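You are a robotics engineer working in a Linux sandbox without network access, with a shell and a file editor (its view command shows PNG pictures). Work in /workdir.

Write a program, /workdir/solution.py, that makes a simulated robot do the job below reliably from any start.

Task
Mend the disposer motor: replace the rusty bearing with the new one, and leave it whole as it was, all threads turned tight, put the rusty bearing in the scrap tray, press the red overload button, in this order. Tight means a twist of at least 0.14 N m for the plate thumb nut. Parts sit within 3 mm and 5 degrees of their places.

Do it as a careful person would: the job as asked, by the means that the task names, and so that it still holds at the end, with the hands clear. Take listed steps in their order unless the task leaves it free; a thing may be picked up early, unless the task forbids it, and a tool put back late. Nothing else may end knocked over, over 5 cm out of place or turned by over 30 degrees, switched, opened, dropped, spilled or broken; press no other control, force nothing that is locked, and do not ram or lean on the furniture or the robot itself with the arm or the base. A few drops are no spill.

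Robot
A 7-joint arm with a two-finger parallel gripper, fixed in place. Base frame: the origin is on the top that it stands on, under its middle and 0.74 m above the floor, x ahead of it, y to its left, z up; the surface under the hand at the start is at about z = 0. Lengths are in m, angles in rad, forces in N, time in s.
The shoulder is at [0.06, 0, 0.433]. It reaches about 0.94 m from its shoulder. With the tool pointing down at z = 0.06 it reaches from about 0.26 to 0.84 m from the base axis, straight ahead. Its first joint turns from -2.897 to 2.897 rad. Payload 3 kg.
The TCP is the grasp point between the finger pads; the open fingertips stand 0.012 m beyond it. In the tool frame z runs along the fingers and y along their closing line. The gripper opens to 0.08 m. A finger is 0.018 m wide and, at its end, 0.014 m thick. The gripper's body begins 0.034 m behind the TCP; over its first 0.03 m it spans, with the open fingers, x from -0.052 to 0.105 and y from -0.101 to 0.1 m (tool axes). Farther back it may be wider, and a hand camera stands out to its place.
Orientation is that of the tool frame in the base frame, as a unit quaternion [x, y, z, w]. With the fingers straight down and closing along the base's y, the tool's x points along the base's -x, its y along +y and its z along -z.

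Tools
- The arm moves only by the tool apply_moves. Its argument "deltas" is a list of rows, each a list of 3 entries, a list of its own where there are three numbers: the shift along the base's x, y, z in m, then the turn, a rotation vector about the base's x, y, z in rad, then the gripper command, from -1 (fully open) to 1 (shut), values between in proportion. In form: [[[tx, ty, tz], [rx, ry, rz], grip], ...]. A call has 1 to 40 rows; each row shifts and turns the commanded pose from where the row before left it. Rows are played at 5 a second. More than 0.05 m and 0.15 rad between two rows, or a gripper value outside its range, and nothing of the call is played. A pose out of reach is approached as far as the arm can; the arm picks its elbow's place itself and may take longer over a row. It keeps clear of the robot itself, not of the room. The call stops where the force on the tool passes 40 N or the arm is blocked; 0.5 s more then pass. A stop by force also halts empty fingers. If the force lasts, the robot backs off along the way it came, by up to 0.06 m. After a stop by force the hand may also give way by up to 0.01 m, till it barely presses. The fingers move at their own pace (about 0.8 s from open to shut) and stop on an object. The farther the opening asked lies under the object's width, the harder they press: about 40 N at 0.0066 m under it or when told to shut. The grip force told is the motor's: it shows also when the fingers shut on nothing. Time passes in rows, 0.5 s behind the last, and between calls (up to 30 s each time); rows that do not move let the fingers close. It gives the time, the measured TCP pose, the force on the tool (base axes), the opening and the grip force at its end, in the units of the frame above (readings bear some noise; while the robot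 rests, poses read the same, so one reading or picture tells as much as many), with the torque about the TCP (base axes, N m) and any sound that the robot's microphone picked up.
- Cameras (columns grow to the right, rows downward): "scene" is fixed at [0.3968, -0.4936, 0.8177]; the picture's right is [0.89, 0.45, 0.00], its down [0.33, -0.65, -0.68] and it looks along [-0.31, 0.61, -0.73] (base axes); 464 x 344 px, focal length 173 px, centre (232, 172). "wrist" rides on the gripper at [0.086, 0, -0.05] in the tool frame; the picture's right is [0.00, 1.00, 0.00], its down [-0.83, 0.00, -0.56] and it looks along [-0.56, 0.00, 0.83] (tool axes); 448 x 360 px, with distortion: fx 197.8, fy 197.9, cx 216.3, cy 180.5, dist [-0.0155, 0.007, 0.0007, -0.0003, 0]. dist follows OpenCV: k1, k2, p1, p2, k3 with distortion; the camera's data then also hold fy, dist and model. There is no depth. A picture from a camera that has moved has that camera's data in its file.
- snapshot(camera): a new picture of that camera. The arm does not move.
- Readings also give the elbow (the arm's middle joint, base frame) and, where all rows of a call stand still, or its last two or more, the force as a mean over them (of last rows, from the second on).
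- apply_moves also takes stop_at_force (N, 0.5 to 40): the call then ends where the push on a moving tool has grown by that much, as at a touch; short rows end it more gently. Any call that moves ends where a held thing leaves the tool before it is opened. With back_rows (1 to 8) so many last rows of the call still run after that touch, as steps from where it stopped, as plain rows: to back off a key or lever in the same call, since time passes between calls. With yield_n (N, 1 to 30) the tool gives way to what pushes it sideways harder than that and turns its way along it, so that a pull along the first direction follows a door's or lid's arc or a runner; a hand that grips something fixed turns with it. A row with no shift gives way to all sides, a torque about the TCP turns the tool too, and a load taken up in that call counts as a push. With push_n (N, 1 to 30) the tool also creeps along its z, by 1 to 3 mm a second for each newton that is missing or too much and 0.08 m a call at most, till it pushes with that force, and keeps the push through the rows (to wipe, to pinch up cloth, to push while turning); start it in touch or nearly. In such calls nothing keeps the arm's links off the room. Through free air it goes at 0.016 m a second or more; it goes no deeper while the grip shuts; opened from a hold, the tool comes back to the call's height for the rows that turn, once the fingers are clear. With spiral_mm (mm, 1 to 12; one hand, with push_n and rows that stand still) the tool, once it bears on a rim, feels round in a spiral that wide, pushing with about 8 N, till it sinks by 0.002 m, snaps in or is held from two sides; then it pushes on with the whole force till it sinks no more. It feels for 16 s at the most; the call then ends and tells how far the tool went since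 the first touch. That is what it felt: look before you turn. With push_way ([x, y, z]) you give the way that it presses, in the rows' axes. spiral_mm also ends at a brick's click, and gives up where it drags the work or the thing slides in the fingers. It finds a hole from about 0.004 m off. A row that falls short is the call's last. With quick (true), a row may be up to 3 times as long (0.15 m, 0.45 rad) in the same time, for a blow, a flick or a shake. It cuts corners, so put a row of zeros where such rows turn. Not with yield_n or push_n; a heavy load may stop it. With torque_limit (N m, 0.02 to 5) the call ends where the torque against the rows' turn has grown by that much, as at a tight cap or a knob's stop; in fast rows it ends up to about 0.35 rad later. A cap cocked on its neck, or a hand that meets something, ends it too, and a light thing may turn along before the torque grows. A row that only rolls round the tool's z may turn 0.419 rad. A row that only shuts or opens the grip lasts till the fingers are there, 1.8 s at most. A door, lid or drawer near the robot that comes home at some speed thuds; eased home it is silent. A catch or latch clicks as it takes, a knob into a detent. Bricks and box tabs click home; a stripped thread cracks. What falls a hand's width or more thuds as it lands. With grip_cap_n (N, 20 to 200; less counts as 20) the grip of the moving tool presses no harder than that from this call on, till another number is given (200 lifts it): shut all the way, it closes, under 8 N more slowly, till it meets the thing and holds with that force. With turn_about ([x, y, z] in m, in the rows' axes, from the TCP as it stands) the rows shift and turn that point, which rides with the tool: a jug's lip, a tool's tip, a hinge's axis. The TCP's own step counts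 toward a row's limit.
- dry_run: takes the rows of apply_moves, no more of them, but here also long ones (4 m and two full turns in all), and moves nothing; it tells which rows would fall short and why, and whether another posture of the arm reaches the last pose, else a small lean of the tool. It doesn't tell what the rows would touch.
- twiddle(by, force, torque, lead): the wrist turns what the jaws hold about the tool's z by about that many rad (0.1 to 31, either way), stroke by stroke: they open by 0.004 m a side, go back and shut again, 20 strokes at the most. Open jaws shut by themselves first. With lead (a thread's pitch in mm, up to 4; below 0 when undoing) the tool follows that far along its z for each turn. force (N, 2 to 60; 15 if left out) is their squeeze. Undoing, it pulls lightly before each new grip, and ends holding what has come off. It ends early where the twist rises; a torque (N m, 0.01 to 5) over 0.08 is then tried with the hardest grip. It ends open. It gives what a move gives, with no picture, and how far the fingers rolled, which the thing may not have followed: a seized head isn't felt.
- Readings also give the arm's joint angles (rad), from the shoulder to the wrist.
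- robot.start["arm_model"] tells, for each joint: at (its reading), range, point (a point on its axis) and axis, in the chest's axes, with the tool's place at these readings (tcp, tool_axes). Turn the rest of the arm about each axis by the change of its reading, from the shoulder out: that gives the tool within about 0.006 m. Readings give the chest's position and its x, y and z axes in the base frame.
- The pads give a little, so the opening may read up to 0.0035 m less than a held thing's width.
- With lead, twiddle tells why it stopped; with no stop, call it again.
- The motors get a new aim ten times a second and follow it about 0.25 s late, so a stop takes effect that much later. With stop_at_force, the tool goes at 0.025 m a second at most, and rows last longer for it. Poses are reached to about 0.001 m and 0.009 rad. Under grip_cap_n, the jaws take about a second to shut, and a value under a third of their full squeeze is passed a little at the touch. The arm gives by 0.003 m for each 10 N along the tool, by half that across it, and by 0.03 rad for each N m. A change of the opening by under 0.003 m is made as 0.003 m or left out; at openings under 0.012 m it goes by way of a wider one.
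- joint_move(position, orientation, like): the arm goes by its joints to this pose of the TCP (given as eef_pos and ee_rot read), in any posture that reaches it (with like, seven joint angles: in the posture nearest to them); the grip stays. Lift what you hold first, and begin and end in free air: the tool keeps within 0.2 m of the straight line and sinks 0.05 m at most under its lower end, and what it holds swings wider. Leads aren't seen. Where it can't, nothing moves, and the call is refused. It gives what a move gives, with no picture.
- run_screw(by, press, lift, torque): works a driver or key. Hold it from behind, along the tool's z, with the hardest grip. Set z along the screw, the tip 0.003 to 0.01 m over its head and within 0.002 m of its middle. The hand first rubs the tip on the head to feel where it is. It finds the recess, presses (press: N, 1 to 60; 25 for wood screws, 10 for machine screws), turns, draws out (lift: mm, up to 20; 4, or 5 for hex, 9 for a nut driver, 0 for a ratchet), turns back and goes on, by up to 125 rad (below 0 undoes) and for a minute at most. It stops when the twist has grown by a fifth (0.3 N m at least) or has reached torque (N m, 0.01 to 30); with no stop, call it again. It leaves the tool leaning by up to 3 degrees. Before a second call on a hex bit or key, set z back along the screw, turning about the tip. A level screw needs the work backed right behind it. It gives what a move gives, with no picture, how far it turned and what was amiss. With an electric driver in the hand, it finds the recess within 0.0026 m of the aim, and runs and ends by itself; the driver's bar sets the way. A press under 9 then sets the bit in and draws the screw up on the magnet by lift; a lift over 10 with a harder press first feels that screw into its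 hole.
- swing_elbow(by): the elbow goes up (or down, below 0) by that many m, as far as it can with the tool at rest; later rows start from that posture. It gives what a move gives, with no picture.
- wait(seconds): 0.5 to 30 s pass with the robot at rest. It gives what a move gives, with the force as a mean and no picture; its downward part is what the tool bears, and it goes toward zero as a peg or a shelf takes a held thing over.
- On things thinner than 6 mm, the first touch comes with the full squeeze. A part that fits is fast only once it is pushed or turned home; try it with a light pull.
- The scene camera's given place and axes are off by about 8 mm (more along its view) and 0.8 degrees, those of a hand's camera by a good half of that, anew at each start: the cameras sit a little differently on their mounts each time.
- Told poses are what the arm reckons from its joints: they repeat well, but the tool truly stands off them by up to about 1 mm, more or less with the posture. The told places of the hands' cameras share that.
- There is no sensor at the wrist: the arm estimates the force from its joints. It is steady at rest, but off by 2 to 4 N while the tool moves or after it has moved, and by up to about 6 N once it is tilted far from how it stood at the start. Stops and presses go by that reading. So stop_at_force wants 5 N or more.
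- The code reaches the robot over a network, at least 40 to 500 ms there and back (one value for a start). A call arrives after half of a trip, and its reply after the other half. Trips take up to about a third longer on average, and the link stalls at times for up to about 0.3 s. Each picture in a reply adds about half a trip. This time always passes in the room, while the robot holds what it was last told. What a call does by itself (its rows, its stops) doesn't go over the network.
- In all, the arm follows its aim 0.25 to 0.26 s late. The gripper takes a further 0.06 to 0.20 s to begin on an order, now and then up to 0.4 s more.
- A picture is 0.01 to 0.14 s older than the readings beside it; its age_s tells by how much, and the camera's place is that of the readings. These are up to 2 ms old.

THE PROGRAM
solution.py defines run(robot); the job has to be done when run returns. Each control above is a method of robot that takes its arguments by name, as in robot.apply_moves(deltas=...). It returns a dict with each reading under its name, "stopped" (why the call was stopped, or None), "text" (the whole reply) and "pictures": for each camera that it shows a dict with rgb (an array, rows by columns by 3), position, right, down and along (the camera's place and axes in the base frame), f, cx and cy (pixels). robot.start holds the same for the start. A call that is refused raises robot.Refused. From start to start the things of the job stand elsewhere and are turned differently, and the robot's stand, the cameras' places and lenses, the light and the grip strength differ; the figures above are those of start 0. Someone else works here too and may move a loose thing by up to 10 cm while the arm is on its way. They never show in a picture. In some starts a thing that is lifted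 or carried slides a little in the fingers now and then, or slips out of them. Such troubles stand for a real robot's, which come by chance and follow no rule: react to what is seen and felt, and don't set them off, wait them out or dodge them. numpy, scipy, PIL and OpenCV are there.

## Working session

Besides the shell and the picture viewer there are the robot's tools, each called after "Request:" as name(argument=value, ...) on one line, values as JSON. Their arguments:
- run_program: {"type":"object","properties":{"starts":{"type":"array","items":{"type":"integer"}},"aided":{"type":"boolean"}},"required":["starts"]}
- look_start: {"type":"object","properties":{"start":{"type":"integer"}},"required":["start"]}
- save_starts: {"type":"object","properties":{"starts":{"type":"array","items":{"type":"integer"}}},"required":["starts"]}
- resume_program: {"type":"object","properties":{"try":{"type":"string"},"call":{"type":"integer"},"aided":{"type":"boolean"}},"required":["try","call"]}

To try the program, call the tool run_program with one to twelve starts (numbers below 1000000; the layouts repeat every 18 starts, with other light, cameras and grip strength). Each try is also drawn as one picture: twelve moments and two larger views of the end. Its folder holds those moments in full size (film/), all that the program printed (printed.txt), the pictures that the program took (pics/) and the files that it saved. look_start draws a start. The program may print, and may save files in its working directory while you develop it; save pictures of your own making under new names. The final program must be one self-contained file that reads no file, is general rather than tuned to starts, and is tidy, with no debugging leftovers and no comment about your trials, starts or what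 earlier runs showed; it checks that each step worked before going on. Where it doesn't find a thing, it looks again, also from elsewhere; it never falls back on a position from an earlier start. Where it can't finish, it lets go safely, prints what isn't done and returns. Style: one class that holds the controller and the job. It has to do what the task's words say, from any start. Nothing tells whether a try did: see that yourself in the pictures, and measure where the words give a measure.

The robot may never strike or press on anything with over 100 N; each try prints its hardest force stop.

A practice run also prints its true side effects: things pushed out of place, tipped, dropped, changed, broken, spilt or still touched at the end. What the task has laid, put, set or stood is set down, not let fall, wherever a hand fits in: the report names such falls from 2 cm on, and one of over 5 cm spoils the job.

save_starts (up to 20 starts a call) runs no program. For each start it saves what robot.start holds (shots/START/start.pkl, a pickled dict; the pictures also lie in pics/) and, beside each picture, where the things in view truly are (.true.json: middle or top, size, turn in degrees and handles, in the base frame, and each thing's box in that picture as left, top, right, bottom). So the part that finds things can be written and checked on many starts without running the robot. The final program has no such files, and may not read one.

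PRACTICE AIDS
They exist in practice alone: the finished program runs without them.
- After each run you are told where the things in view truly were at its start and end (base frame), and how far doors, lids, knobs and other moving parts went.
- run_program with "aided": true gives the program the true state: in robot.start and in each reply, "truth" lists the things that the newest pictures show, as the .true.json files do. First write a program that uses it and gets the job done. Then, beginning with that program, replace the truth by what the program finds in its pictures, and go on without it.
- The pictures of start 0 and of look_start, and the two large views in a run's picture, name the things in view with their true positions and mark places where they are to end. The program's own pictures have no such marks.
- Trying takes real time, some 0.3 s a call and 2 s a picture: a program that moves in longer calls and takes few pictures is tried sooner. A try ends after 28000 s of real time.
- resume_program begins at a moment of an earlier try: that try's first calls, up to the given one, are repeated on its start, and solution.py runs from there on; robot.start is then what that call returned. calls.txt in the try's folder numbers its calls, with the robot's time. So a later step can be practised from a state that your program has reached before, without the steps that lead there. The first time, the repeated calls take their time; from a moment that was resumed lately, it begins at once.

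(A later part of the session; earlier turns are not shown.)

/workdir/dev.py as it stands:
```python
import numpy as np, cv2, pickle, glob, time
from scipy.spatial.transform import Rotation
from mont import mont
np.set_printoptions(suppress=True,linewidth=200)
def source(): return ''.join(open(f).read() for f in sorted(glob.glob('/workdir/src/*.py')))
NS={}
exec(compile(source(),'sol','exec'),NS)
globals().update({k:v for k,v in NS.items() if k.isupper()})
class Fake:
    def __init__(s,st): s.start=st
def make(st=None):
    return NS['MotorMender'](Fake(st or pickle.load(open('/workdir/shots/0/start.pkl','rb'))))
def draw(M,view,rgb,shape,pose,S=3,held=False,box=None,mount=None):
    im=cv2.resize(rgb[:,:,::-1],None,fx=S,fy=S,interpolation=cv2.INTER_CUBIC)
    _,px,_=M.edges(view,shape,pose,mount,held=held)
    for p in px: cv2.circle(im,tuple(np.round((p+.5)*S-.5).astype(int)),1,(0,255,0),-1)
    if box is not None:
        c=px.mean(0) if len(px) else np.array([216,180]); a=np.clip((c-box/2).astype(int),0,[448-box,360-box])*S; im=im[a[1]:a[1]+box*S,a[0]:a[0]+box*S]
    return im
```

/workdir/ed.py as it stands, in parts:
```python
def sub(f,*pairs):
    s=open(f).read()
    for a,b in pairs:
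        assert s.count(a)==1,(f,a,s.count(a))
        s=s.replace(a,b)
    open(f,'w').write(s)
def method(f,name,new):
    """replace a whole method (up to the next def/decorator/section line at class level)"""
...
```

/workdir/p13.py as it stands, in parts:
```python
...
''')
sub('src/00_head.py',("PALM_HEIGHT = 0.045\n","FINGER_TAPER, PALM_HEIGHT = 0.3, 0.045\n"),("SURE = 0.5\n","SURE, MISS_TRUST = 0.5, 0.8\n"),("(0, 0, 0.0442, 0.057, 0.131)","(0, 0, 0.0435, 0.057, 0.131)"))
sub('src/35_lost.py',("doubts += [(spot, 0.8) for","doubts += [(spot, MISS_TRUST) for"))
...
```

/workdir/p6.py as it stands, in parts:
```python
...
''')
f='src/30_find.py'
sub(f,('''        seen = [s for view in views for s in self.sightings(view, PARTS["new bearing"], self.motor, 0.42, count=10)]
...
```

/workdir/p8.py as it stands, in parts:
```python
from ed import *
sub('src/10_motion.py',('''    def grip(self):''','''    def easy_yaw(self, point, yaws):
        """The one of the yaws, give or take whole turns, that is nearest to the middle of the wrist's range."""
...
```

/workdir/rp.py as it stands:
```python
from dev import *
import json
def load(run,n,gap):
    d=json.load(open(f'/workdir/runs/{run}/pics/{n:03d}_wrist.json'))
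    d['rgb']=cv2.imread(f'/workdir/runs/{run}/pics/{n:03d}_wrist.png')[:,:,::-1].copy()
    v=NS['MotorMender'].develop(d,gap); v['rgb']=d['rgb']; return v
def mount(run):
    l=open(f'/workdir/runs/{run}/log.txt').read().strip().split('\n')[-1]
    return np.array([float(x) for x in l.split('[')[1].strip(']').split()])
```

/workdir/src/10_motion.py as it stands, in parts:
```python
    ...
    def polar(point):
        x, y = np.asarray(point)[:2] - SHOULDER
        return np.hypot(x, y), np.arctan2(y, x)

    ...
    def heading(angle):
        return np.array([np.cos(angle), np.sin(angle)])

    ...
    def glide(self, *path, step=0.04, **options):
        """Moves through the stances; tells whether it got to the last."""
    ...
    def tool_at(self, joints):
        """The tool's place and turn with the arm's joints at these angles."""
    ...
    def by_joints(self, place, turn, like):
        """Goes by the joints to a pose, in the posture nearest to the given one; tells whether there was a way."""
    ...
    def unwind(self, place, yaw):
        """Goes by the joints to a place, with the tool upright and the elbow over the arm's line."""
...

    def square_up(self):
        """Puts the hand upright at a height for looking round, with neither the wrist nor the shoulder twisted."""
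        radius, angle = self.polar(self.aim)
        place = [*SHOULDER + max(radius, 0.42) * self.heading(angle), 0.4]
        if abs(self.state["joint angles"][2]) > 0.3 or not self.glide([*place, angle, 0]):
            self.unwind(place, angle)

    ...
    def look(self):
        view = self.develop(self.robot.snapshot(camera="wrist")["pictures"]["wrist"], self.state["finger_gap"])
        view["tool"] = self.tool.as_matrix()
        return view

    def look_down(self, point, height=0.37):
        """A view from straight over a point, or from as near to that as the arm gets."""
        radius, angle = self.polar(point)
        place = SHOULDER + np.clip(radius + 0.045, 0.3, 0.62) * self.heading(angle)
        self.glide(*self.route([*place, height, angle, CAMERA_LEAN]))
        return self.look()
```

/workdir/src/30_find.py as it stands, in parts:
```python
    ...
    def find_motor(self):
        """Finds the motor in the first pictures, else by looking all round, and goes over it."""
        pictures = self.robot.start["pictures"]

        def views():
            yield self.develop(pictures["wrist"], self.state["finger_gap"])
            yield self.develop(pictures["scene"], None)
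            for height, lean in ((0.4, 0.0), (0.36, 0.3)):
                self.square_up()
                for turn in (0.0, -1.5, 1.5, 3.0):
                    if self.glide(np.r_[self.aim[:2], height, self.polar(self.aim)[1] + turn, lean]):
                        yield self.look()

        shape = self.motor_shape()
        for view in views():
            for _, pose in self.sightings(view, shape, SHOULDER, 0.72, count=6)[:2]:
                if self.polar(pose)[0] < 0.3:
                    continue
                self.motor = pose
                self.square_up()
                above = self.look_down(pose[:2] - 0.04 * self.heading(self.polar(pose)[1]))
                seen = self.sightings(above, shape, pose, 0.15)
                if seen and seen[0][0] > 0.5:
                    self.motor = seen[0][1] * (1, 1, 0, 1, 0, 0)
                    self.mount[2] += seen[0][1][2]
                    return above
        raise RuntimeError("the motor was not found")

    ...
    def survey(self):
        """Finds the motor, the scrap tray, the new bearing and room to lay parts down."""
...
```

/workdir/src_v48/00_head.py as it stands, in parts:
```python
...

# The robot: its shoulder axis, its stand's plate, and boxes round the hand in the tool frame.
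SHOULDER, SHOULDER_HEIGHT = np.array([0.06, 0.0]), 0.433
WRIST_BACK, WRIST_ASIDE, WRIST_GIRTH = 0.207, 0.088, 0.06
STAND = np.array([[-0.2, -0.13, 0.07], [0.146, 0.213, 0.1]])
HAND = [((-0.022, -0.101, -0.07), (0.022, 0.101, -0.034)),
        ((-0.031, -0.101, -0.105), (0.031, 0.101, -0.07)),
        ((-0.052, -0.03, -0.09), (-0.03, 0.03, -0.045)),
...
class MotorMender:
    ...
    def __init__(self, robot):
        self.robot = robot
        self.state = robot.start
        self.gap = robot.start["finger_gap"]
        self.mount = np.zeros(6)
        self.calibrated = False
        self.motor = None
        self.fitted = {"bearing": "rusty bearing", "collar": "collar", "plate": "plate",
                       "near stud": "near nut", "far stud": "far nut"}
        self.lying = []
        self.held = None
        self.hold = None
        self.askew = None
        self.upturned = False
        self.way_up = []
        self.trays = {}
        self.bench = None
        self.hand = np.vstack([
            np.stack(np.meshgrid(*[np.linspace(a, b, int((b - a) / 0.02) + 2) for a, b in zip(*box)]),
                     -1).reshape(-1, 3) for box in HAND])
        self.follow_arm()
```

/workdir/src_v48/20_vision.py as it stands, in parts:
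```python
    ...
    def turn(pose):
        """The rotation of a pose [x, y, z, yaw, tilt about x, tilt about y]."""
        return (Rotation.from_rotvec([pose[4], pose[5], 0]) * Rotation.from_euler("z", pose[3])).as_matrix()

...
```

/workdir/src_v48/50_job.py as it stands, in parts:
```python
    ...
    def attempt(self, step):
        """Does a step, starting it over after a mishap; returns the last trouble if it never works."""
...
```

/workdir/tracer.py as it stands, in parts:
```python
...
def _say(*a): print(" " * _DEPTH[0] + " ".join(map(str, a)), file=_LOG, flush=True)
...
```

View /tmp/m.png

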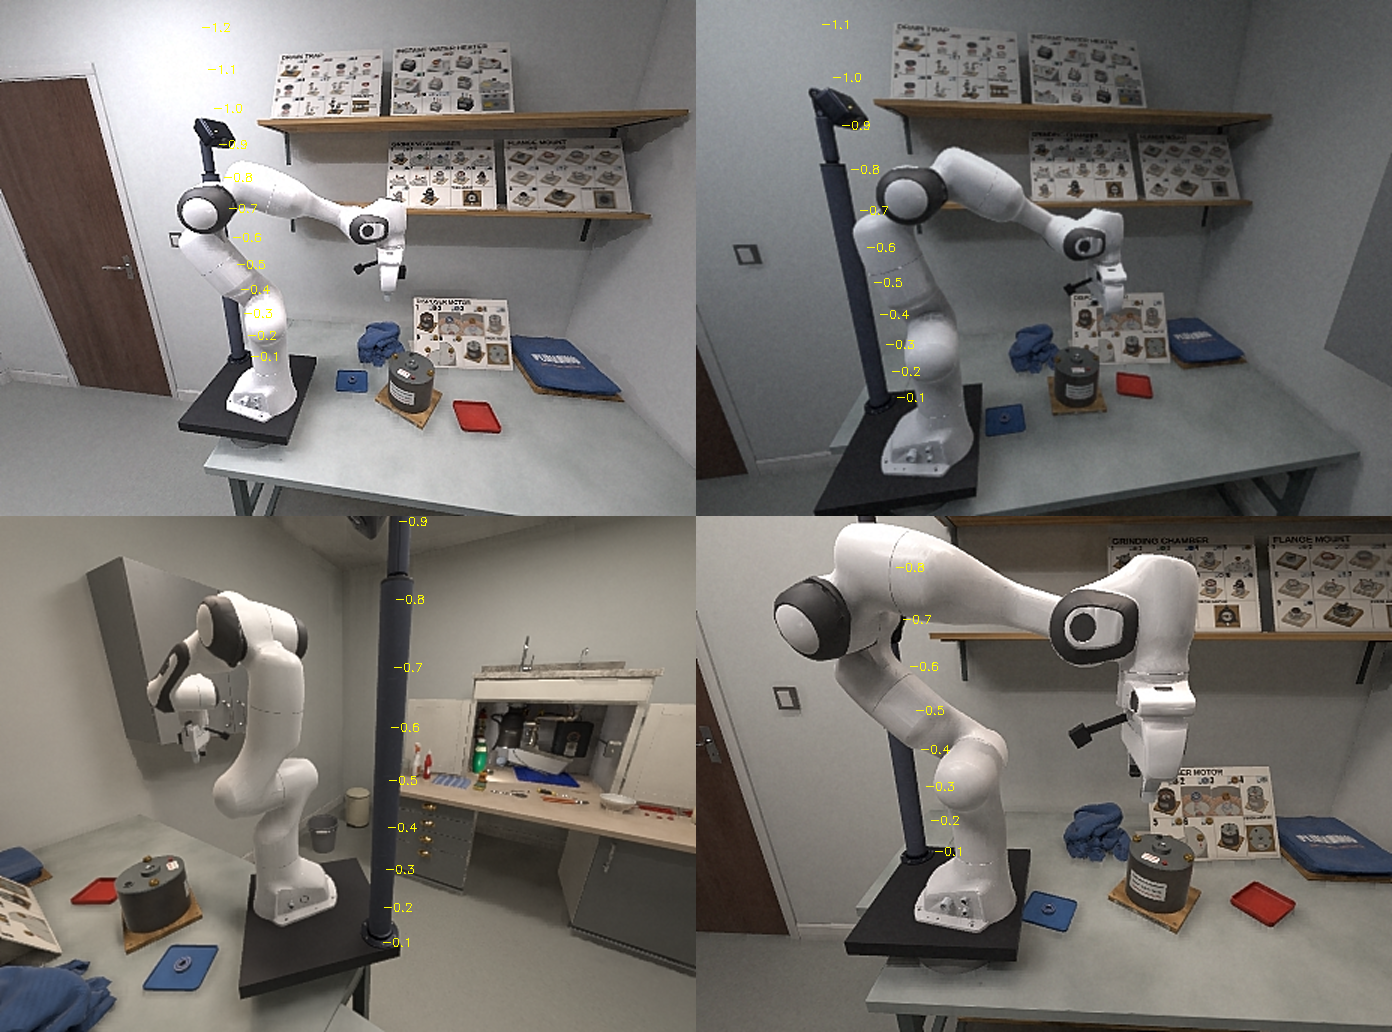

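```bash
cd /workdir && cat > t63.py <<'EOF'
from rp import *
import pickle
def hit(k,u,v,z=0.105):
    s=pickle.load(open(f'shots/{k}/start.pkl','rb')); p=s['pictures']['scene']
    d=np.array(p['right'])*(u/1.5-p['cx'])/p['f']+np.array(p['down'])*(v/1.5-p['cy'])/p['f']+np.array(p['along'])
    o=np.array(p['position']); print(k,np.round(o+d*(z-o[2])/d[2],3),'elbow',np.round(s['arm_model']['point'][3],2),'wrist',np.round(s['arm_model']['point'][4],2))
hit(1158,180,297); hit(1014,945-696,216); hit(2009,306,738-516); hit(1030,1217-696,776-516)
hit(17,237,356); hit(2019,878-696,407); hit(9,381,936-516); hit(12,915-696,857-516)
EOF
python3 t63.py; grep -h "^ *#.*j=" runs/049_start114/log.txt | head -8 | cut -c1-140
```

```text
1158 [-0.178  0.181  0.105] elbow [-0.12 -0.09  0.25] wrist [-0.15  0.3   0.29]
1014 [-0.152  0.191  0.105] elbow [ 0.09 -0.02  0.32] wrist [-0.08  0.31  0.23]
2009 [-0.166  0.159  0.105] elbow [-0.01  0.01  0.32] wrist [-0.09  0.39  0.26]
1030 [-0.153  0.17   0.105] elbow [0.07 0.01 0.33] wrist [0.4  0.18 0.21]
17 [-0.172  0.192  0.105] elbow [-0.02 -0.05  0.31] wrist [0.34 0.09 0.24]
2019 [-0.166  0.154  0.105] elbow [0.05 0.   0.33] wrist [0.41 0.07 0.2 ]
9 [-0.162  0.179  0.105] elbow [ 0.06 -0.    0.33] wrist [ 0.26 -0.32  0.2 ]
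12 [-0.168  0.159  0.105] elbow [-0.12 -0.03  0.27] wrist [ 0.26 -0.14  0.24]
 #1 apply t=3 n=5  p=[-0.1500 0.3821 0.4002] f=[-0.9,1.6,0.7] tz=0.15 gap=0.08 j=[0.8,-0.8,1.1,2.4,0.8,1.2,1.5]
 #2 apply t=6 n=16  p=[-0.1498 0.3824 0.3997] f=[-0.6,0.8,0.1] tz=0.06 gap=0.08 j=[0.8,-0.8,1.2,2.4,0.8,1.3,-0.6]
 #4 apply t=10 n=12  p=[-0.1497 0.3824 0.3999] f=[-0.2,1.0,0.9] tz=0.11 gap=0.08 j=[0.8,-0.8,1.2,2.4,0.8,1.2,-2.1]
 #6 apply t=14 n=12  p=[-0.1496 0.3828 0.3997] f=[0.2,0.5,0.9] tz=0.11 gap=0.08 j=[0.8,-0.8,1.2,2.4,0.8,1.2,-3.6]
 #8 apply t=16 n=2  p=[-0.1497 0.3828 0.3997] f=[0.2,0.5,0.9] tz=0.10 gap=0.08 j=[0.8,-0.8,1.2,2.4,0.8,1.2,-3.6]
 #9 apply t=19 n=29  p=[-0.0324 0.4153 0.3888] f=[-0.8,0.6,-0.6] tz=-0.06 gap=0.08 j=[0.4,-1.4,1.2,2.5,1.1,1.4,-2.7] out of reach, approache
 #11 apply t=23 n=26  p=[-0.0329 0.4153 0.3887] f=[-0.5,1.4,0.3] tz=0.08 gap=0.08 j=[0.0,-1.7,1.1,2.3,1.3,2.1,-0.9] out of reach, approached
 #12 apply t=24 n=2  p=[-0.0329 0.4153 0.3887] f=[-0.4,1.4,0.3] tz=0.06 gap=0.08 j=[0.0,-1.7,1.1,2.3,1.3,2.1,-0.9] out of reach, approached 
```

```bash
cd /workdir && cat > t64.py <<'EOF'
from rp import *
import pickle
s=pickle.load(open('shots/1158/start.pkl','rb')); m=s['arm_model']
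def pts(j):
    P=[np.array(p,float) for p in m['point']]+[np.array(m['tcp'])]; A=[np.array(a,float) for a in m['axis']]
    for k in range(7):
        R=Rotation.from_rotvec((j[k]-m['at'][k])*A[k])
        for i in range(k+1,8): P[i]=P[k]+R.apply(P[i]-P[k])
        for i in range(k+1,7): A[i]=R.apply(A[i])
    return np.array(P)+(0,0,0.433),np.array(A)
if __name__=='__main__':
  for j in ([0.79,-0.81,0.94,2.2,0.63,1.5,1.5],[0.8,-0.8,1.2,2.4,0.8,1.2,-3.6],[0.6,-1.1,1.2,2.4,1.0,1.5,0.7],[0.4,-1.4,1.2,2.5,1.1,1.4,-2.7],[0.0,-1.7,1.1,2.3,1.3,2.1,-0.9],[2.19,-0.37,-0.16,2.39,-0.06,1.12,2.07],[1.8,-0.1,0.1,2.3,0.0,1.0,-0.0]):
    P,A=pts(j); e,w=P[3],P[4]
    base=w-((w-e)@A[4])*A[4]
    t=(0.175-base[1])/(w[1]-base[1]); c=base+t*(w-base)
    print(j,'elbow',e.round(2),'forearm root',base.round(2),'wrist',w.round(2),'axis at y=.175',c.round(3),'j6 axis',A[5].round(2))
EOF
python3 t64.py
```

```text
[0.79, -0.81, 0.94, 2.2, 0.63, 1.5, 1.5] elbow [-0.12 -0.09  0.69] forearm root [-0.17 -0.08  0.75] wrist [-0.15  0.3   0.73] axis at y=.175 [-0.155  0.175  0.737] j6 axis [-1.    0.07  0.  ]
[0.8, -0.8, 1.2, 2.4, 0.8, 1.2, -3.6] elbow [-0.14 -0.09  0.67] forearm root [-0.2  -0.07  0.73] wrist [-0.18  0.29  0.6 ] axis at y=.175 [-0.187  0.175  0.64 ] j6 axis [-1.    0.04  0.01]
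[0.6, -1.1, 1.2, 2.4, 1.0, 1.5, 0.7] elbow [-0.2  -0.09  0.6 ] forearm root [-0.27 -0.06  0.65] wrist [-0.16  0.3   0.6 ] axis at y=.175 [-0.2    0.175  0.619] j6 axis [-0.96  0.28  0.01]
[0.4, -1.4, 1.2, 2.5, 1.1, 1.4, -2.7] elbow [-0.25 -0.05  0.52] forearm root [-0.32 -0.01  0.55] wrist [-0.11  0.31  0.58] axis at y=.175 [-0.197  0.175  0.565] j6 axis [-0.83  0.55 -0.07]
[0.0, -1.7, 1.1, 2.3, 1.3, 2.1, -0.9] elbow [-0.26  0.07  0.43] forearm root [-0.32  0.12  0.45] wrist [-0.09  0.38  0.61] axis at y=.175 [-0.274  0.175  0.479] j6 axis [-0.72  0.69 -0.04]
[2.19, -0.37, -0.16, 2.39, -0.06, 1.12, 2.07] elbow [ 0.09 -0.02  0.76] forearm root [0.08 0.01 0.83] wrist [-0.08  0.31  0.66] axis at y=.175 [-0.009  0.175  0.74 ] j6 axis [-0.88 -0.48  0.  ]
[1.8, -0.1, 0.1, 2.3, 0.0, 1.0, -0.0] elbow [0.04 0.05 0.76] forearm root [0.02 0.09 0.82] wrist [-0.07  0.39  0.6 ] axis at y=.175 [-0.003  0.175  0.759] j6 axis [-0.95 -0.32 -0.01]
```

```bash
cd /workdir && cat > t65.py <<'EOF'
from t64 import *
import itertools
MAST=np.array([-0.165,0.175])
def body(j):
    P,A=pts(j); e,w=P[3],P[4]; root=w-((w-e)@A[4])*A[4]; tcp=P[7]; z=A[6]*np.sign(A[6]@(tcp-w+0))
    top=tcp-z*0.27
    segs=[(P[1],P[2],0.07),(e,root,0.08),(root,root+0.14*A[4],0.065),(root+0.16*A[4]+0.07*A[5],w+0.08*A[5],0.04),(w-0.02*A[5],w+0.06*A[5],0.055),(top,tcp-0.11*z,0.05),(tcp-0.07*z,tcp-0.05*z,0.11),(tcp-0.03*z,tcp,0.055)]
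    p=np.vstack([np.linspace(a,b,6) for a,b,r in segs]); r=np.repeat([s[2] for s in segs],6)
    return p,r,tcp
def room(j):
    p,r,tcp=body(j)
    mast=np.hypot(np.linalg.norm(p[:,:2]-MAST,axis=1),np.maximum(p[:,2]-0.95,0))-0.025-r
    cam=np.linalg.norm(p-np.r_[MAST+(0.02,0),0.94],axis=1)-0.07-r
    wall=(p[:,:2]@np.array([-0.707,0.707])+r).max()
    reach=(np.linalg.norm(p[:,:2]-(0.06,0),axis=1)+r).max()
    return min(mast.min(),cam.min()),wall,reach,tcp[2]
def path(vias,n=12):
    return np.vstack([np.linspace(a,b,n) for a,b in zip(vias,vias[1:])])
if __name__=='__main__':
    q0=np.array([0.79,-0.81,0.94,2.2,0.63,1.5,1.5]); print(np.round(room(q0),3))
    for q in ([1.0,-0.27,0.83,2.12,0.21,1.22,1.74],[2.19,-0.37,-0.16,2.39,-0.06,1.12,2.07]): print(np.round(room(np.array(q)),3))
    res=[]
    for d1,j2,j4,j6,az,k2,k6 in itertools.product((0,0.2,0.4),(None,-0.5,-1.1),(0.5,0.8,1.1),(0,0.7,1.5),(0,0.6),(-0.3,-0.6),(0,1.5)):
        q1=q0.copy(); q1[0]+=d1; q1[3]=j4; q1[5]=j6
        if j2: q1[1]=j2
        q2=np.array([az,k2,0,j4,0,k6,0]); q3=np.array([az,-0.45,0,2.4,0,1.15,0])
        R=np.array([room(q) for q in path([q0,q1,q2,q3],9)])
        res.append((R[2:,0].min(),R[1,0],R[:,1].max(),R[:,2].max(),R[:,3].min(),(d1,j2,j4,j6,az,k2,k6)))
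    res=[r for r in res if r[0]>0.02]
    for r in sorted(res,key=lambda r:r[2]+0.3*r[3]-0.5*min(r[0],0.06))[:25]: print(np.round(r[:5],3),r[5])
EOF
python3 t65.py
```

```text
[-0.     0.484  0.547  0.524]
[-0.023  0.517  0.61   0.486]
[-0.004  0.476  0.543  0.456]
```

```bash
cd /workdir && cat > t66.py <<'EOF'
from t65 import *
from scipy.optimize import minimize
q0=np.array([0.79,-0.81,0.94,2.2,0.63,1.5,1.5])
def prof(vias,n=8): return np.array([room(q) for q in path(vias,n)])
for d1 in (0.1,0.2,0.3,0.5):
    q=q0.copy(); q[0]+=d1; print(d1,np.round(room(q),3))
res=[]
for d1,j4,j6,az,k2,k4,k6 in itertools.product((0.2,0.35,0.5),(0.4,0.7,1.0),(0,0.8,1.5,2.2),(0,0.6),(-0.3,-0.6),(0.6,1.0),(0,1.5,2.5)):
    qa=q0.copy(); qa[0]+=d1
    q1=qa.copy(); q1[3]=j4; q1[5]=j6
    q2=np.array([az,k2,0,k4,0,k6,0]); q3=np.array([az,-0.45,0,2.4,0,1.15,0])
    R=prof([qa,q1,q2,q3],7)
    res.append((R[:7,0].min(),R[7:,0].min(),R[:,1].max(),R[:,2].max(),R[:,3].min(),(d1,j4,j6,az,k2,k4,k6)))
for r in sorted(res,key=lambda r:r[2]+0.3*r[3]-3*min(r[0],r[1],0.03))[:25]: print(np.round(r[:5],3),r[5])
EOF
python3 t66.py
```

```text
0.1 [0.019 0.495 0.547 0.524]
0.2 [0.    0.502 0.547 0.524]
0.3 [-0.013  0.504  0.547  0.524]
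0.5 [0.001 0.496 0.547 0.524]
[0.001 0.003 0.502 0.58  0.485] (0.5, 1.0, 2.2, 0.6, -0.6, 0.6, 1.5)
[0.001 0.004 0.502 0.582 0.485] (0.5, 1.0, 2.2, 0, -0.6, 1.0, 0)
[0.001 0.037 0.502 0.582 0.485] (0.5, 1.0, 2.2, 0.6, -0.6, 1.0, 0)
[0.001 0.081 0.502 0.585 0.485] (0.5, 1.0, 2.2, 0.6, -0.6, 0.6, 0)
[0.001 0.004 0.505 0.59  0.485] (0.5, 0.7, 2.2, 0, -0.6, 1.0, 0)
[0.001 0.015 0.505 0.59  0.485] (0.5, 0.7, 2.2, 0.6, -0.3, 0.6, 1.5)
[0.001 0.081 0.505 0.59  0.485] (0.5, 0.7, 2.2, 0.6, -0.6, 0.6, 0)
[0.001 0.055 0.505 0.59  0.485] (0.5, 0.7, 2.2, 0.6, -0.6, 0.6, 1.5)
[0.001 0.001 0.505 0.59  0.485] (0.5, 0.7, 2.2, 0.6, -0.6, 0.6, 2.5)
[0.001 0.081 0.505 0.59  0.485] (0.5, 0.7, 2.2, 0.6, -0.6, 1.0, 0)
[0.001 0.025 0.502 0.607 0.485] (0.5, 1.0, 2.2, 0, -0.3, 0.6, 0)
[0.001 0.049 0.502 0.607 0.485] (0.5, 1.0, 2.2, 0.6, -0.3, 0.6, 0)
[ 0.001 -0.     0.505  0.59   0.485] (0.5, 0.7, 2.2, 0, -0.3, 0.6, 1.5)
[0.001 0.033 0.505 0.607 0.485] (0.5, 0.7, 2.2, 0, -0.3, 0.6, 0)
[0.001 0.077 0.505 0.607 0.485] (0.5, 0.7, 2.2, 0.6, -0.3, 0.6, 0)
[0.001 0.009 0.502 0.619 0.485] (0.5, 1.0, 2.2, 0.6, -0.3, 1.0, 0)
[0.001 0.03  0.507 0.603 0.485] (0.5, 0.4, 2.2, 0, -0.3, 0.6, 1.5)
[0.001 0.005 0.507 0.603 0.485] (0.5, 0.4, 2.2, 0, -0.3, 1.0, 1.5)
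[0.001 0.005 0.507 0.603 0.485] (0.5, 0.4, 2.2, 0, -0.6, 1.0, 0)
[0.001 0.057 0.507 0.603 0.485] (0.5, 0.4, 2.2, 0.6, -0.3, 0.6, 1.5)
[0.001 0.002 0.507 0.603 0.485] (0.5, 0.4, 2.2, 0.6, -0.3, 1.0, 1.5)
[0.001 0.081 0.507 0.603 0.485] (0.5, 0.4, 2.2, 0.6, -0.6, 0.6, 0)
[0.001 0.081 0.507 0.603 0.485] (0.5, 0.4, 2.2, 0.6, -0.6, 0.6, 1.5)
[0.001 0.024 0.507 0.603 0.485] (0.5, 0.4, 2.2, 0.6, -0.6, 0.6, 2.5)
[0.001 0.081 0.507 0.603 0.485] (0.5, 0.4, 2.2, 0.6, -0.6, 1.0, 0)
```

```bash
cd /workdir && cat > t67.py <<'EOF'
from rp import *
import pickle,json
def ray(k,u,v):
    p=pickle.load(open(f'shots/{k}/start.pkl','rb'))['pictures']['scene']
    d=np.array(p['right'])*(u/1.5-p['cx'])/p['f']+np.array(p['down'])*(v/1.5-p['cy'])/p['f']+np.array(p['along'])
    return np.array(p['position']),d
for k in (17,2019,1158):
    T=json.load(open(f'shots/{k}/pics/000_scene.true.json'))
    T=T if isinstance(T,list) else T.get('things',T)
    print(k,[(t['name'],t.get('centre')) for t in T if 'leaf' in t['name']])
def at_z(k,u,v,z):
    o,d=ray(k,u,v); return np.round(o+d*(z-o[2])/d[2],3)
def at_y(k,u,v,y):
    o,d=ray(k,u,v); return np.round(o+d*(y-o[1])/d[1],3)
for z in (0.64,0.66,0.68):
  print(z,[ (at_z(1158,u,v,z)[:2]@np.array([[0.707,-0.707],[0.707,0.707]])).round(3) for u,v in ((185,58),(400,103),(690,145))])
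for y in (0.35,0.4,0.45): print(y,at_y(17,258,123,y),at_y(17,283,204,y),at_y(17,640,217,y))
EOF
python3 t67.py
```

```text
17 []
2019 []
1158 []
0.64 [array([0.066, 0.548]), array([0.528, 0.517]), array([0.897, 0.544])]
0.66 [array([0.129, 0.494]), array([0.539, 0.467]), array([0.867, 0.491])]
0.68 [array([0.194, 0.441]), array([0.551, 0.417]), array([0.837, 0.438])]
0.35 [-0.058  0.35   0.986] [0.012 0.35  0.703] [1.237 0.35  0.679]
0.4 [-0.081  0.4    0.994] [-0.008  0.4    0.697] [1.279 0.4   0.672]
0.45 [-0.105  0.45   1.003] [-0.027  0.45   0.691] [1.321 0.45  0.665]
```

```bash
cd /workdir && cat > t68.py <<'EOF'
from t64 import *
import itertools
from multiprocessing import Pool
MAST=np.array([-0.165,0.175])
M=make(s); M.robot.start=s
def body(j):
    P,A=pts(j); e,w=P[3],P[4]; root=w-((w-e)@A[4])*A[4]; tcp,turn=M.tool_at(j); X,Y,z=turn.as_matrix().T
    top=tcp-z*0.25
    segs=[(P[1],P[2],0.07),(e,root,0.08),(root,root+0.12*A[4],0.06),(root+0.18*A[4]+0.08*A[5],w+0.08*A[5],0.035),(w-0.0*A[5],w+0.06*A[5],0.05),(top,tcp-0.11*z,0.05),(tcp-0.065*z-0.075*Y,tcp-0.065*z+0.075*Y,0.035),(tcp-0.06*z,tcp-0.06*z+0.09*X,0.02),(tcp-0.04*Y,tcp+0.04*Y,0.02)]
    p=np.vstack([np.linspace(a,b,6) for a,b,r in segs]); r=np.repeat([s[2] for s in segs],6)
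    return p,r,tcp
def room(j):
    p,r,tcp=body(j)
    mast=np.hypot(np.linalg.norm(p[:,:2]-MAST,axis=1),np.maximum(p[:,2]-0.95,0))-0.025-r
    cam=np.linalg.norm(p-np.r_[MAST+(0.02,0),0.94],axis=1)-0.07-r
    nor=p[:,:2]@np.array([-0.707,0.707])+r
    wall=nor[p[:,2]+r>0.62].max()
    reach=(np.linalg.norm(p[:,:2]-(0.06,0),axis=1)+r).max()
    return min(mast.min(),cam.min()),wall,reach,tcp[2]
def path(vias,n=12): return np.vstack([np.linspace(a,b,n) for a,b in zip(vias,vias[1:])])
q0=np.array([0.79,-0.81,0.94,2.2,0.63,1.5,1.5])
def first(c):
    d1,d2,d3,j4,j5,j6=c
    q1=q0+(d1,d2,d3,0,0,0,0); q1[3]=j4; q1[4]=j5; q1[5]=j6
    R=np.array([room(q) for q in path([q0,q1],12)[1:]])
    return R[:,0].min(),R[:,1].max(),R[:,2].max(),R[-1,0],c
if __name__=='__main__':
    print(np.round(room(q0),3))
    C=list(itertools.product((-0.3,0,0.3),(-0.2,0,0.3),(-0.4,0,0.4),(0.6,1.1),(0,0.63,1.5),(0,0.7,1.5)))
    with Pool(2) as p: res=p.map(first,C)
    for r in sorted(res,key=lambda r:r[1]+0.3*r[2]-5*min(r[0],0.02))[:25]: print(np.round(r[:4],3),r[4])
    for r in res:
        if r[4][:3]==(0,0,0) and r[4][4]==0.63: print(np.round(r[:4],3),r[4])
EOF
time python3 t68.py
```

```text
[0.01  0.462 0.539 0.524]
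[0.021 0.531 0.592 0.19 ] (0.3, -0.2, 0, 1.1, 0, 1.5)
[0.022 0.535 0.578 0.118] (0.3, 0, 0, 1.1, 0, 1.5)
[0.024 0.532 0.592 0.133] (0, -0.2, 0, 1.1, 0, 1.5)
[0.025 0.535 0.592 0.08 ] (-0.3, -0.2, 0, 1.1, 0, 1.5)
[0.023 0.541 0.584 0.19 ] (0.3, 0, 0, 0.6, 0, 1.5)
[0.016 0.532 0.578 0.05 ] (0, 0, 0, 1.1, 0, 1.5)
[0.022 0.552 0.6   0.19 ] (0.3, 0, 0, 1.1, 0.63, 1.5)
[0.022 0.554 0.597 0.19 ] (0.3, 0, 0, 1.1, 0, 0.7)
[0.023 0.553 0.61  0.19 ] (0.3, 0, 0, 0.6, 0, 0.7)
[0.022 0.538 0.664 0.19 ] (0.3, -0.2, 0, 0.6, 0, 1.5)
[0.015 0.54  0.584 0.165] (0, 0, 0, 0.6, 0, 1.5)
[0.023 0.554 0.615 0.19 ] (0.3, 0, 0, 0.6, 0.63, 1.5)
[0.025 0.54  0.664 0.189] (0, -0.2, 0, 0.6, 0, 1.5)
[0.023 0.54  0.664 0.126] (-0.3, -0.2, 0, 0.6, 0, 1.5)
[0.021 0.547 0.646 0.19 ] (0.3, -0.2, 0, 1.1, 0.63, 1.5)
[0.021 0.549 0.65  0.19 ] (0.3, -0.2, 0, 1.1, 0, 0.7)
[0.022 0.562 0.605 0.19 ] (0.3, 0, 0, 1.1, 0, 0)
[0.024 0.551 0.65  0.189] (0, -0.2, 0, 1.1, 0, 0.7)
[0.022 0.564 0.611 0.19 ] (0.3, 0, 0, 1.1, 0.63, 0.7)
[0.023 0.561 0.628 0.19 ] (0.3, 0, 0, 0.6, 0.63, 0.7)
[0.024 0.556 0.646 0.189] (0, -0.2, 0, 1.1, 0.63, 1.5)
[0.016 0.551 0.597 0.12 ] (0, 0, 0, 1.1, 0, 0.7)
[0.023 0.56  0.637 0.19 ] (0.3, 0, 0, 0.6, 0, 0)
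[0.023 0.569 0.613 0.19 ] (0.3, 0, 0, 0.6, 0.63, 0)
[0.016 0.556 0.6   0.12 ] (0, 0, 0, 1.1, 0.63, 1.5)
[0.015 0.569 0.613 0.165] (0, 0, 0, 0.6, 0.63, 0)
[0.015 0.566 0.628 0.165] (0, 0, 0, 0.6, 0.63, 0.7)
[0.015 0.556 0.615 0.165] (0, 0, 0, 0.6, 0.63, 1.5)
[0.009 0.567 0.613 0.12 ] (0, 0, 0, 1.1, 0.63, 0)
[0.016 0.568 0.611 0.12 ] (0, 0, 0, 1.1, 0.63, 0.7)
[0.016 0.556 0.6   0.12 ] (0, 0, 0, 1.1, 0.63, 1.5)
real	0m2.266s
user	0m3.759s
sys	0m0.110s
```

```bash
cd /workdir && python3 - <<'EOF'
from ed import *
sub('src/00_head.py',
 ("# The robot: its shoulder axis, its stand's plate, and boxes round the hand in the tool frame.","# The robot: its shoulder axis, its stand's plate and camera mast, and boxes round the hand in the tool frame."),
 ("STAND = np.array([[-0.2, -0.13, 0.07], [0.146, 0.213, 0.1]])\n","STAND = np.array([[-0.2, -0.13, 0.07], [0.146, 0.213, 0.1]])\nMAST = np.array([-0.165, 0.175])\n"))
method('src/10_motion.py','square_up','''
    def behind_mast(self):
        """Whether the forearm reaches round the back of the camera mast."""
        elbow, hand = np.array(self.state["elbow"][:2]), self.tcp[:2]
        return hand[1] > MAST[1] and np.interp(MAST[1], (elbow[1], hand[1]), (elbow[0], hand[0])) < MAST[0] + 0.07

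    def leave_mast(self):
        """Backs the hand out from behind the mast, stands the arm up, and brings it down at the front."""
        angles = np.linspace(np.arctan2(*(self.aim[:2] - MAST)[::-1]), np.pi + 0.7, 5)
        places = MAST + 0.21 * self.heading(angles).T
        self.glide(*[[*place, 0.38, self.polar(place)[1] % (2 * np.pi), 0] for place in places])
        turn, _, twist = self.state["joint angles"][:3]
        for goal in ([turn, -0.35, twist, 0.7, 0, 1.6, 0], [0.8, -0.35, 0, 0.7, 0, 1.6, 0],
                     [0.8, -0.35, 0, 2.45, 0, 1.05, 0]):
            for posture in np.linspace(self.state["joint angles"], goal, 5)[1:]:
                self.by_joints(*self.tool_at(posture), posture)

    def square_up(self):
        """Puts the hand upright at a height for looking round, with neither the wrist nor the shoulder twisted."""
        if self.behind_mast():
            self.leave_mast()
        radius, angle = self.polar(self.aim)
        place = [*SHOULDER + max(radius, 0.42) * self.heading(angle), 0.4]
        if abs(self.state["joint angles"][2]) > 0.3 or not self.glide([*place, angle, 0]):
            self.unwind(place, angle)
''')
sub('src/30_find.py',
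('''            for height, lean in ((0.4, 0.0), (0.36, 0.3)):
                self.square_up()
                for turn in (0.0, -1.5, 1.5, 3.0):
                    if self.glide(np.r_[self.aim[:2], height, self.polar(self.aim)[1] + turn, lean]):
                        yield self.look()
''','''            self.square_up()
            for angle in sorted(np.linspace(-1.4, 1.4, 7), key=lambda angle: abs(angle - self.polar(self.aim)[1])):
                yield self.look_down(SHOULDER + 0.42 * self.heading(angle))
'''))
EOF
grep -n "self.motor" src/10_motion.py; cat > e15.py <<'EOF'


def experiment(M):
    _say("start", M.tcp, M.state["joint angles"], M.aim, M.behind_mast())
    n = [0]
    def step():
        n[0] += 1
        if n[0] > 2: raise KeyError("gave up")
        M.survey()
    print(M.attempt(step), n[0], M.state["clock"], np.round(M.state["joint angles"], 1), np.round(M.lying[0]["pose"][:2], 3), list(M.trays))
EOF
```

```text
180:        place = [*SHOULDER + 0.5 * self.heading(self.polar(self.motor)[1]), HIGH]
181:        yaw = self.easy_yaw(self.motor, [self.aim[3]])
240:        wide = np.linalg.norm(points[:, :2] - self.motor[:2], axis=1) - MOTOR_RADIUS
```

```bash
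cd /workdir && python3 - <<'EOF'
from ed import *
sub('src/00_head.py',("        self.motor = None\n","        self.motor = np.array([np.inf, np.inf, 0, 0, 0, 0])  # Nowhere near, until it is found.\n"))
sub('src/30_find.py',('"""Finds the motor in the first pictures, else by looking all round, and goes over it."""','"""Finds the motor in the first pictures, else by looking along the bench, and goes over it."""'))
EOF
grep -n "motor is None\|motor is not None" src/*.py; ./build.sh dev e15.py
```

```text
1895 solution.py
```

Request:
run_program(starts=[114,1158,2009,1030], aided=true)

```text
start 114: the program ran to its end; ended at 50 s after 92 calls; force stops 0; side effects: none; picture: runs/053_start114/film.png
truly, at the start (base frame, m): jammed disposer motor middle [0.174, 0.466, 0.083], turned -14.0 degrees; new bearing middle [0.044, 0.246, 0.01], turned 24.0 degrees; motor end plate middle [0.174, 0.466, 0.16], turned -14.0 degrees; plate thumb nut middle [0.107, 0.482, 0.16], turned -14.0 degrees; plate thumb nut middle [0.242, 0.45, 0.16], turned -14.0 degrees; jam scrap top [0.364, 0.692, 0.004], turned 55.0 degrees
truly, at the end (base frame, m): jammed disposer motor middle [0.174, 0.466, 0.083], turned -14.0 degrees; new bearing middle [0.044, 0.246, 0.01], turned 24.0 degrees; motor end plate middle [0.174, 0.466, 0.16], turned -14.0 degrees; plate thumb nut middle [0.107, 0.482, 0.16], turned -14.0 degrees; plate thumb nut middle [0.242, 0.45, 0.16], turned -14.0 degrees; jam scrap top [0.364, 0.692, 0.004], turned 55.0 degrees; red overload button middle [0.191, 0.408, 0.153], slid to -0.0 (shut 0.0, open 0.004)
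truly, parts that move: red overload button slides from 0 (shut) to 4 (open) mm: -0 at the start, -0 to -0 on the way, -0 at the end
EXC KeyError('gave up')

start 1158: the program ran to its end; ended at 73 s after 92 calls; force stops 3, the hardest at 40 N; side effects: none; picture: runs/053_start1158/film.png
truly, at the start (base frame, m): jammed disposer motor middle [0.174, 0.466, 0.083], turned -14.0 degrees; new bearing middle [0.044, 0.246, 0.01], turned 24.0 degrees; motor end plate middle [0.174, 0.466, 0.16], turned -14.0 degrees; plate thumb nut middle [0.107, 0.482, 0.16], turned -14.0 degrees; plate thumb nut middle [0.242, 0.45, 0.16], turned -14.0 degrees; jam scrap top [0.364, 0.692, 0.004], turned 55.0 degrees
truly, at the end (base frame, m): jammed disposer motor middle [0.174, 0.466, 0.083], turned -14.0 degrees; new bearing middle [0.044, 0.246, 0.01], turned 24.0 degrees; motor end plate middle [0.174, 0.466, 0.16], turned -14.0 degrees; plate thumb nut middle [0.107, 0.482, 0.16], turned -14.0 degrees; plate thumb nut middle [0.242, 0.45, 0.16], turned -14.0 degrees; jam scrap top [0.364, 0.692, 0.004], turned 55.0 degrees; red overload button middle [0.191, 0.408, 0.153], slid to -0.0 (shut 0.0, open 0.004); blue work t-shirt middle [-0.089, 0.586, 0.04], its own corners (two of the hem, then the upper outer ends) [[-0.013, 0.496, 0.002], [-0.11, 0.58, 0.002], [0.056, 0.588, 0.002], [-0.087, 0.484, 0.001]], the middle of its top edge [-0.166, 0.697, 0.005], 13% lying open; spare bearing tray middle [0.044, 0.246, 0.006], turned 24.0 degrees
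truly, parts that move: red overload button slides from 0 (shut) to 4 (open) mm: -0 at the start, -0 to -0 on the way, -0 at the end
EXC KeyError('gave up')

start 2009: the program ran to its end; ended at 111 s after 70 calls; force stops 0; side effects: none; picture: runs/053_start2009/film.png
truly, at the start (base frame, m): jammed disposer motor middle [0.276, 0.47, 0.083], turned 65.0 degrees; new bearing middle [-0.009, 0.279, 0.01], turned 51.0 degrees; motor end plate middle [0.276, 0.47, 0.16], turned 65.0 degrees; plate thumb nut middle [0.246, 0.408, 0.16], turned 65.0 degrees; plate thumb nut middle [0.306, 0.532, 0.16], turned 65.0 degrees; jam scrap top [0.432, 0.621, 0.004], turned 45.0 degrees; grinding chamber leaflet middle [-0.01, 0.809, 0.813], turned 45.0 degrees
truly, at the end (base frame, m): jammed disposer motor middle [0.276, 0.47, 0.083], turned 65.0 degrees; new bearing middle [-0.009, 0.279, 0.01], turned 51.0 degrees; motor end plate middle [0.276, 0.47, 0.16], turned 65.0 degrees; plate thumb nut middle [0.246, 0.408, 0.16], turned 65.0 degrees; plate thumb nut middle [0.306, 0.532, 0.16], turned 65.0 degrees; jam scrap top [0.432, 0.621, 0.004], turned 45.0 degrees; red overload button middle [0.336, 0.475, 0.153], slid to -0.0 (shut 0.0, open 0.004); scrap tray middle [0.432, 0.621, 0.011], turned 45.0 degrees
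truly, parts that move: red overload button slides from 0 (shut) to 4 (open) mm: -0 at the start, -0 to -0 on the way, -0 at the end
None 2 111.2 [ 0.2  0.3  0.9  2.3 -0.4  0.7 -2.8] [-0.014  0.279] ['red']

start 1030: the program ran to its end; ended at 29 s after 20 calls; force stops 0; side effects: none; picture: runs/053_start1030/film.png
truly, at the start (base frame, m): jammed disposer motor middle [0.183, 0.42, 0.083], turned 59.0 degrees; new bearing middle [-0.057, 0.262, 0.01], turned 17.0 degrees; motor end plate middle [0.183, 0.42, 0.16], turned 59.0 degrees; plate thumb nut middle [0.148, 0.361, 0.16], turned 59.0 degrees; plate thumb nut middle [0.219, 0.479, 0.16], turned 59.0 degrees; jam scrap top [0.348, 0.56, 0.004], turned 64.0 degrees
truly, at the end (base frame, m): jammed disposer motor middle [0.183, 0.42, 0.083], turned 59.0 degrees; new bearing middle [-0.057, 0.262, 0.01], turned 17.0 degrees; motor end plate middle [0.183, 0.42, 0.16], turned 59.0 degrees; plate thumb nut middle [0.148, 0.361, 0.16], turned 59.0 degrees; plate thumb nut middle [0.219, 0.479, 0.16], turned 59.0 degrees; jam scrap top [0.348, 0.56, 0.004], turned 64.0 degrees; red overload button middle [0.243, 0.419, 0.153], slid to -0.0 (shut 0.0, open 0.004); scrap tray middle [0.348, 0.56, 0.011], turned 64.0 degrees; spare bearing tray middle [-0.057, 0.262, 0.006], turned 17.0 degrees; disposer motor leaflet middle [0.101, 0.788, 0.133], turned 54.0 degrees; blue work t-shirt middle [-0.159, 0.515, 0.04], its own corners (two of the hem, then the upper outer ends) [[-0.084, 0.425, 0.002], [-0.18, 0.51, 0.002], [-0.015, 0.518, 0.002], [-0.158, 0.414, 0.001]], the middle of its top edge [-0.237, 0.626, 0.005], 13% lying open
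truly, parts that move: red overload button slides from 0 (shut) to 4 (open) mm: -0 at the start, -0 to -0 on the way, -0 at the end
None 1 28.6 [ 0.1  0.   1.1  2.6 -0.1  0.5 -3. ] [-0.059  0.262] ['red']
```

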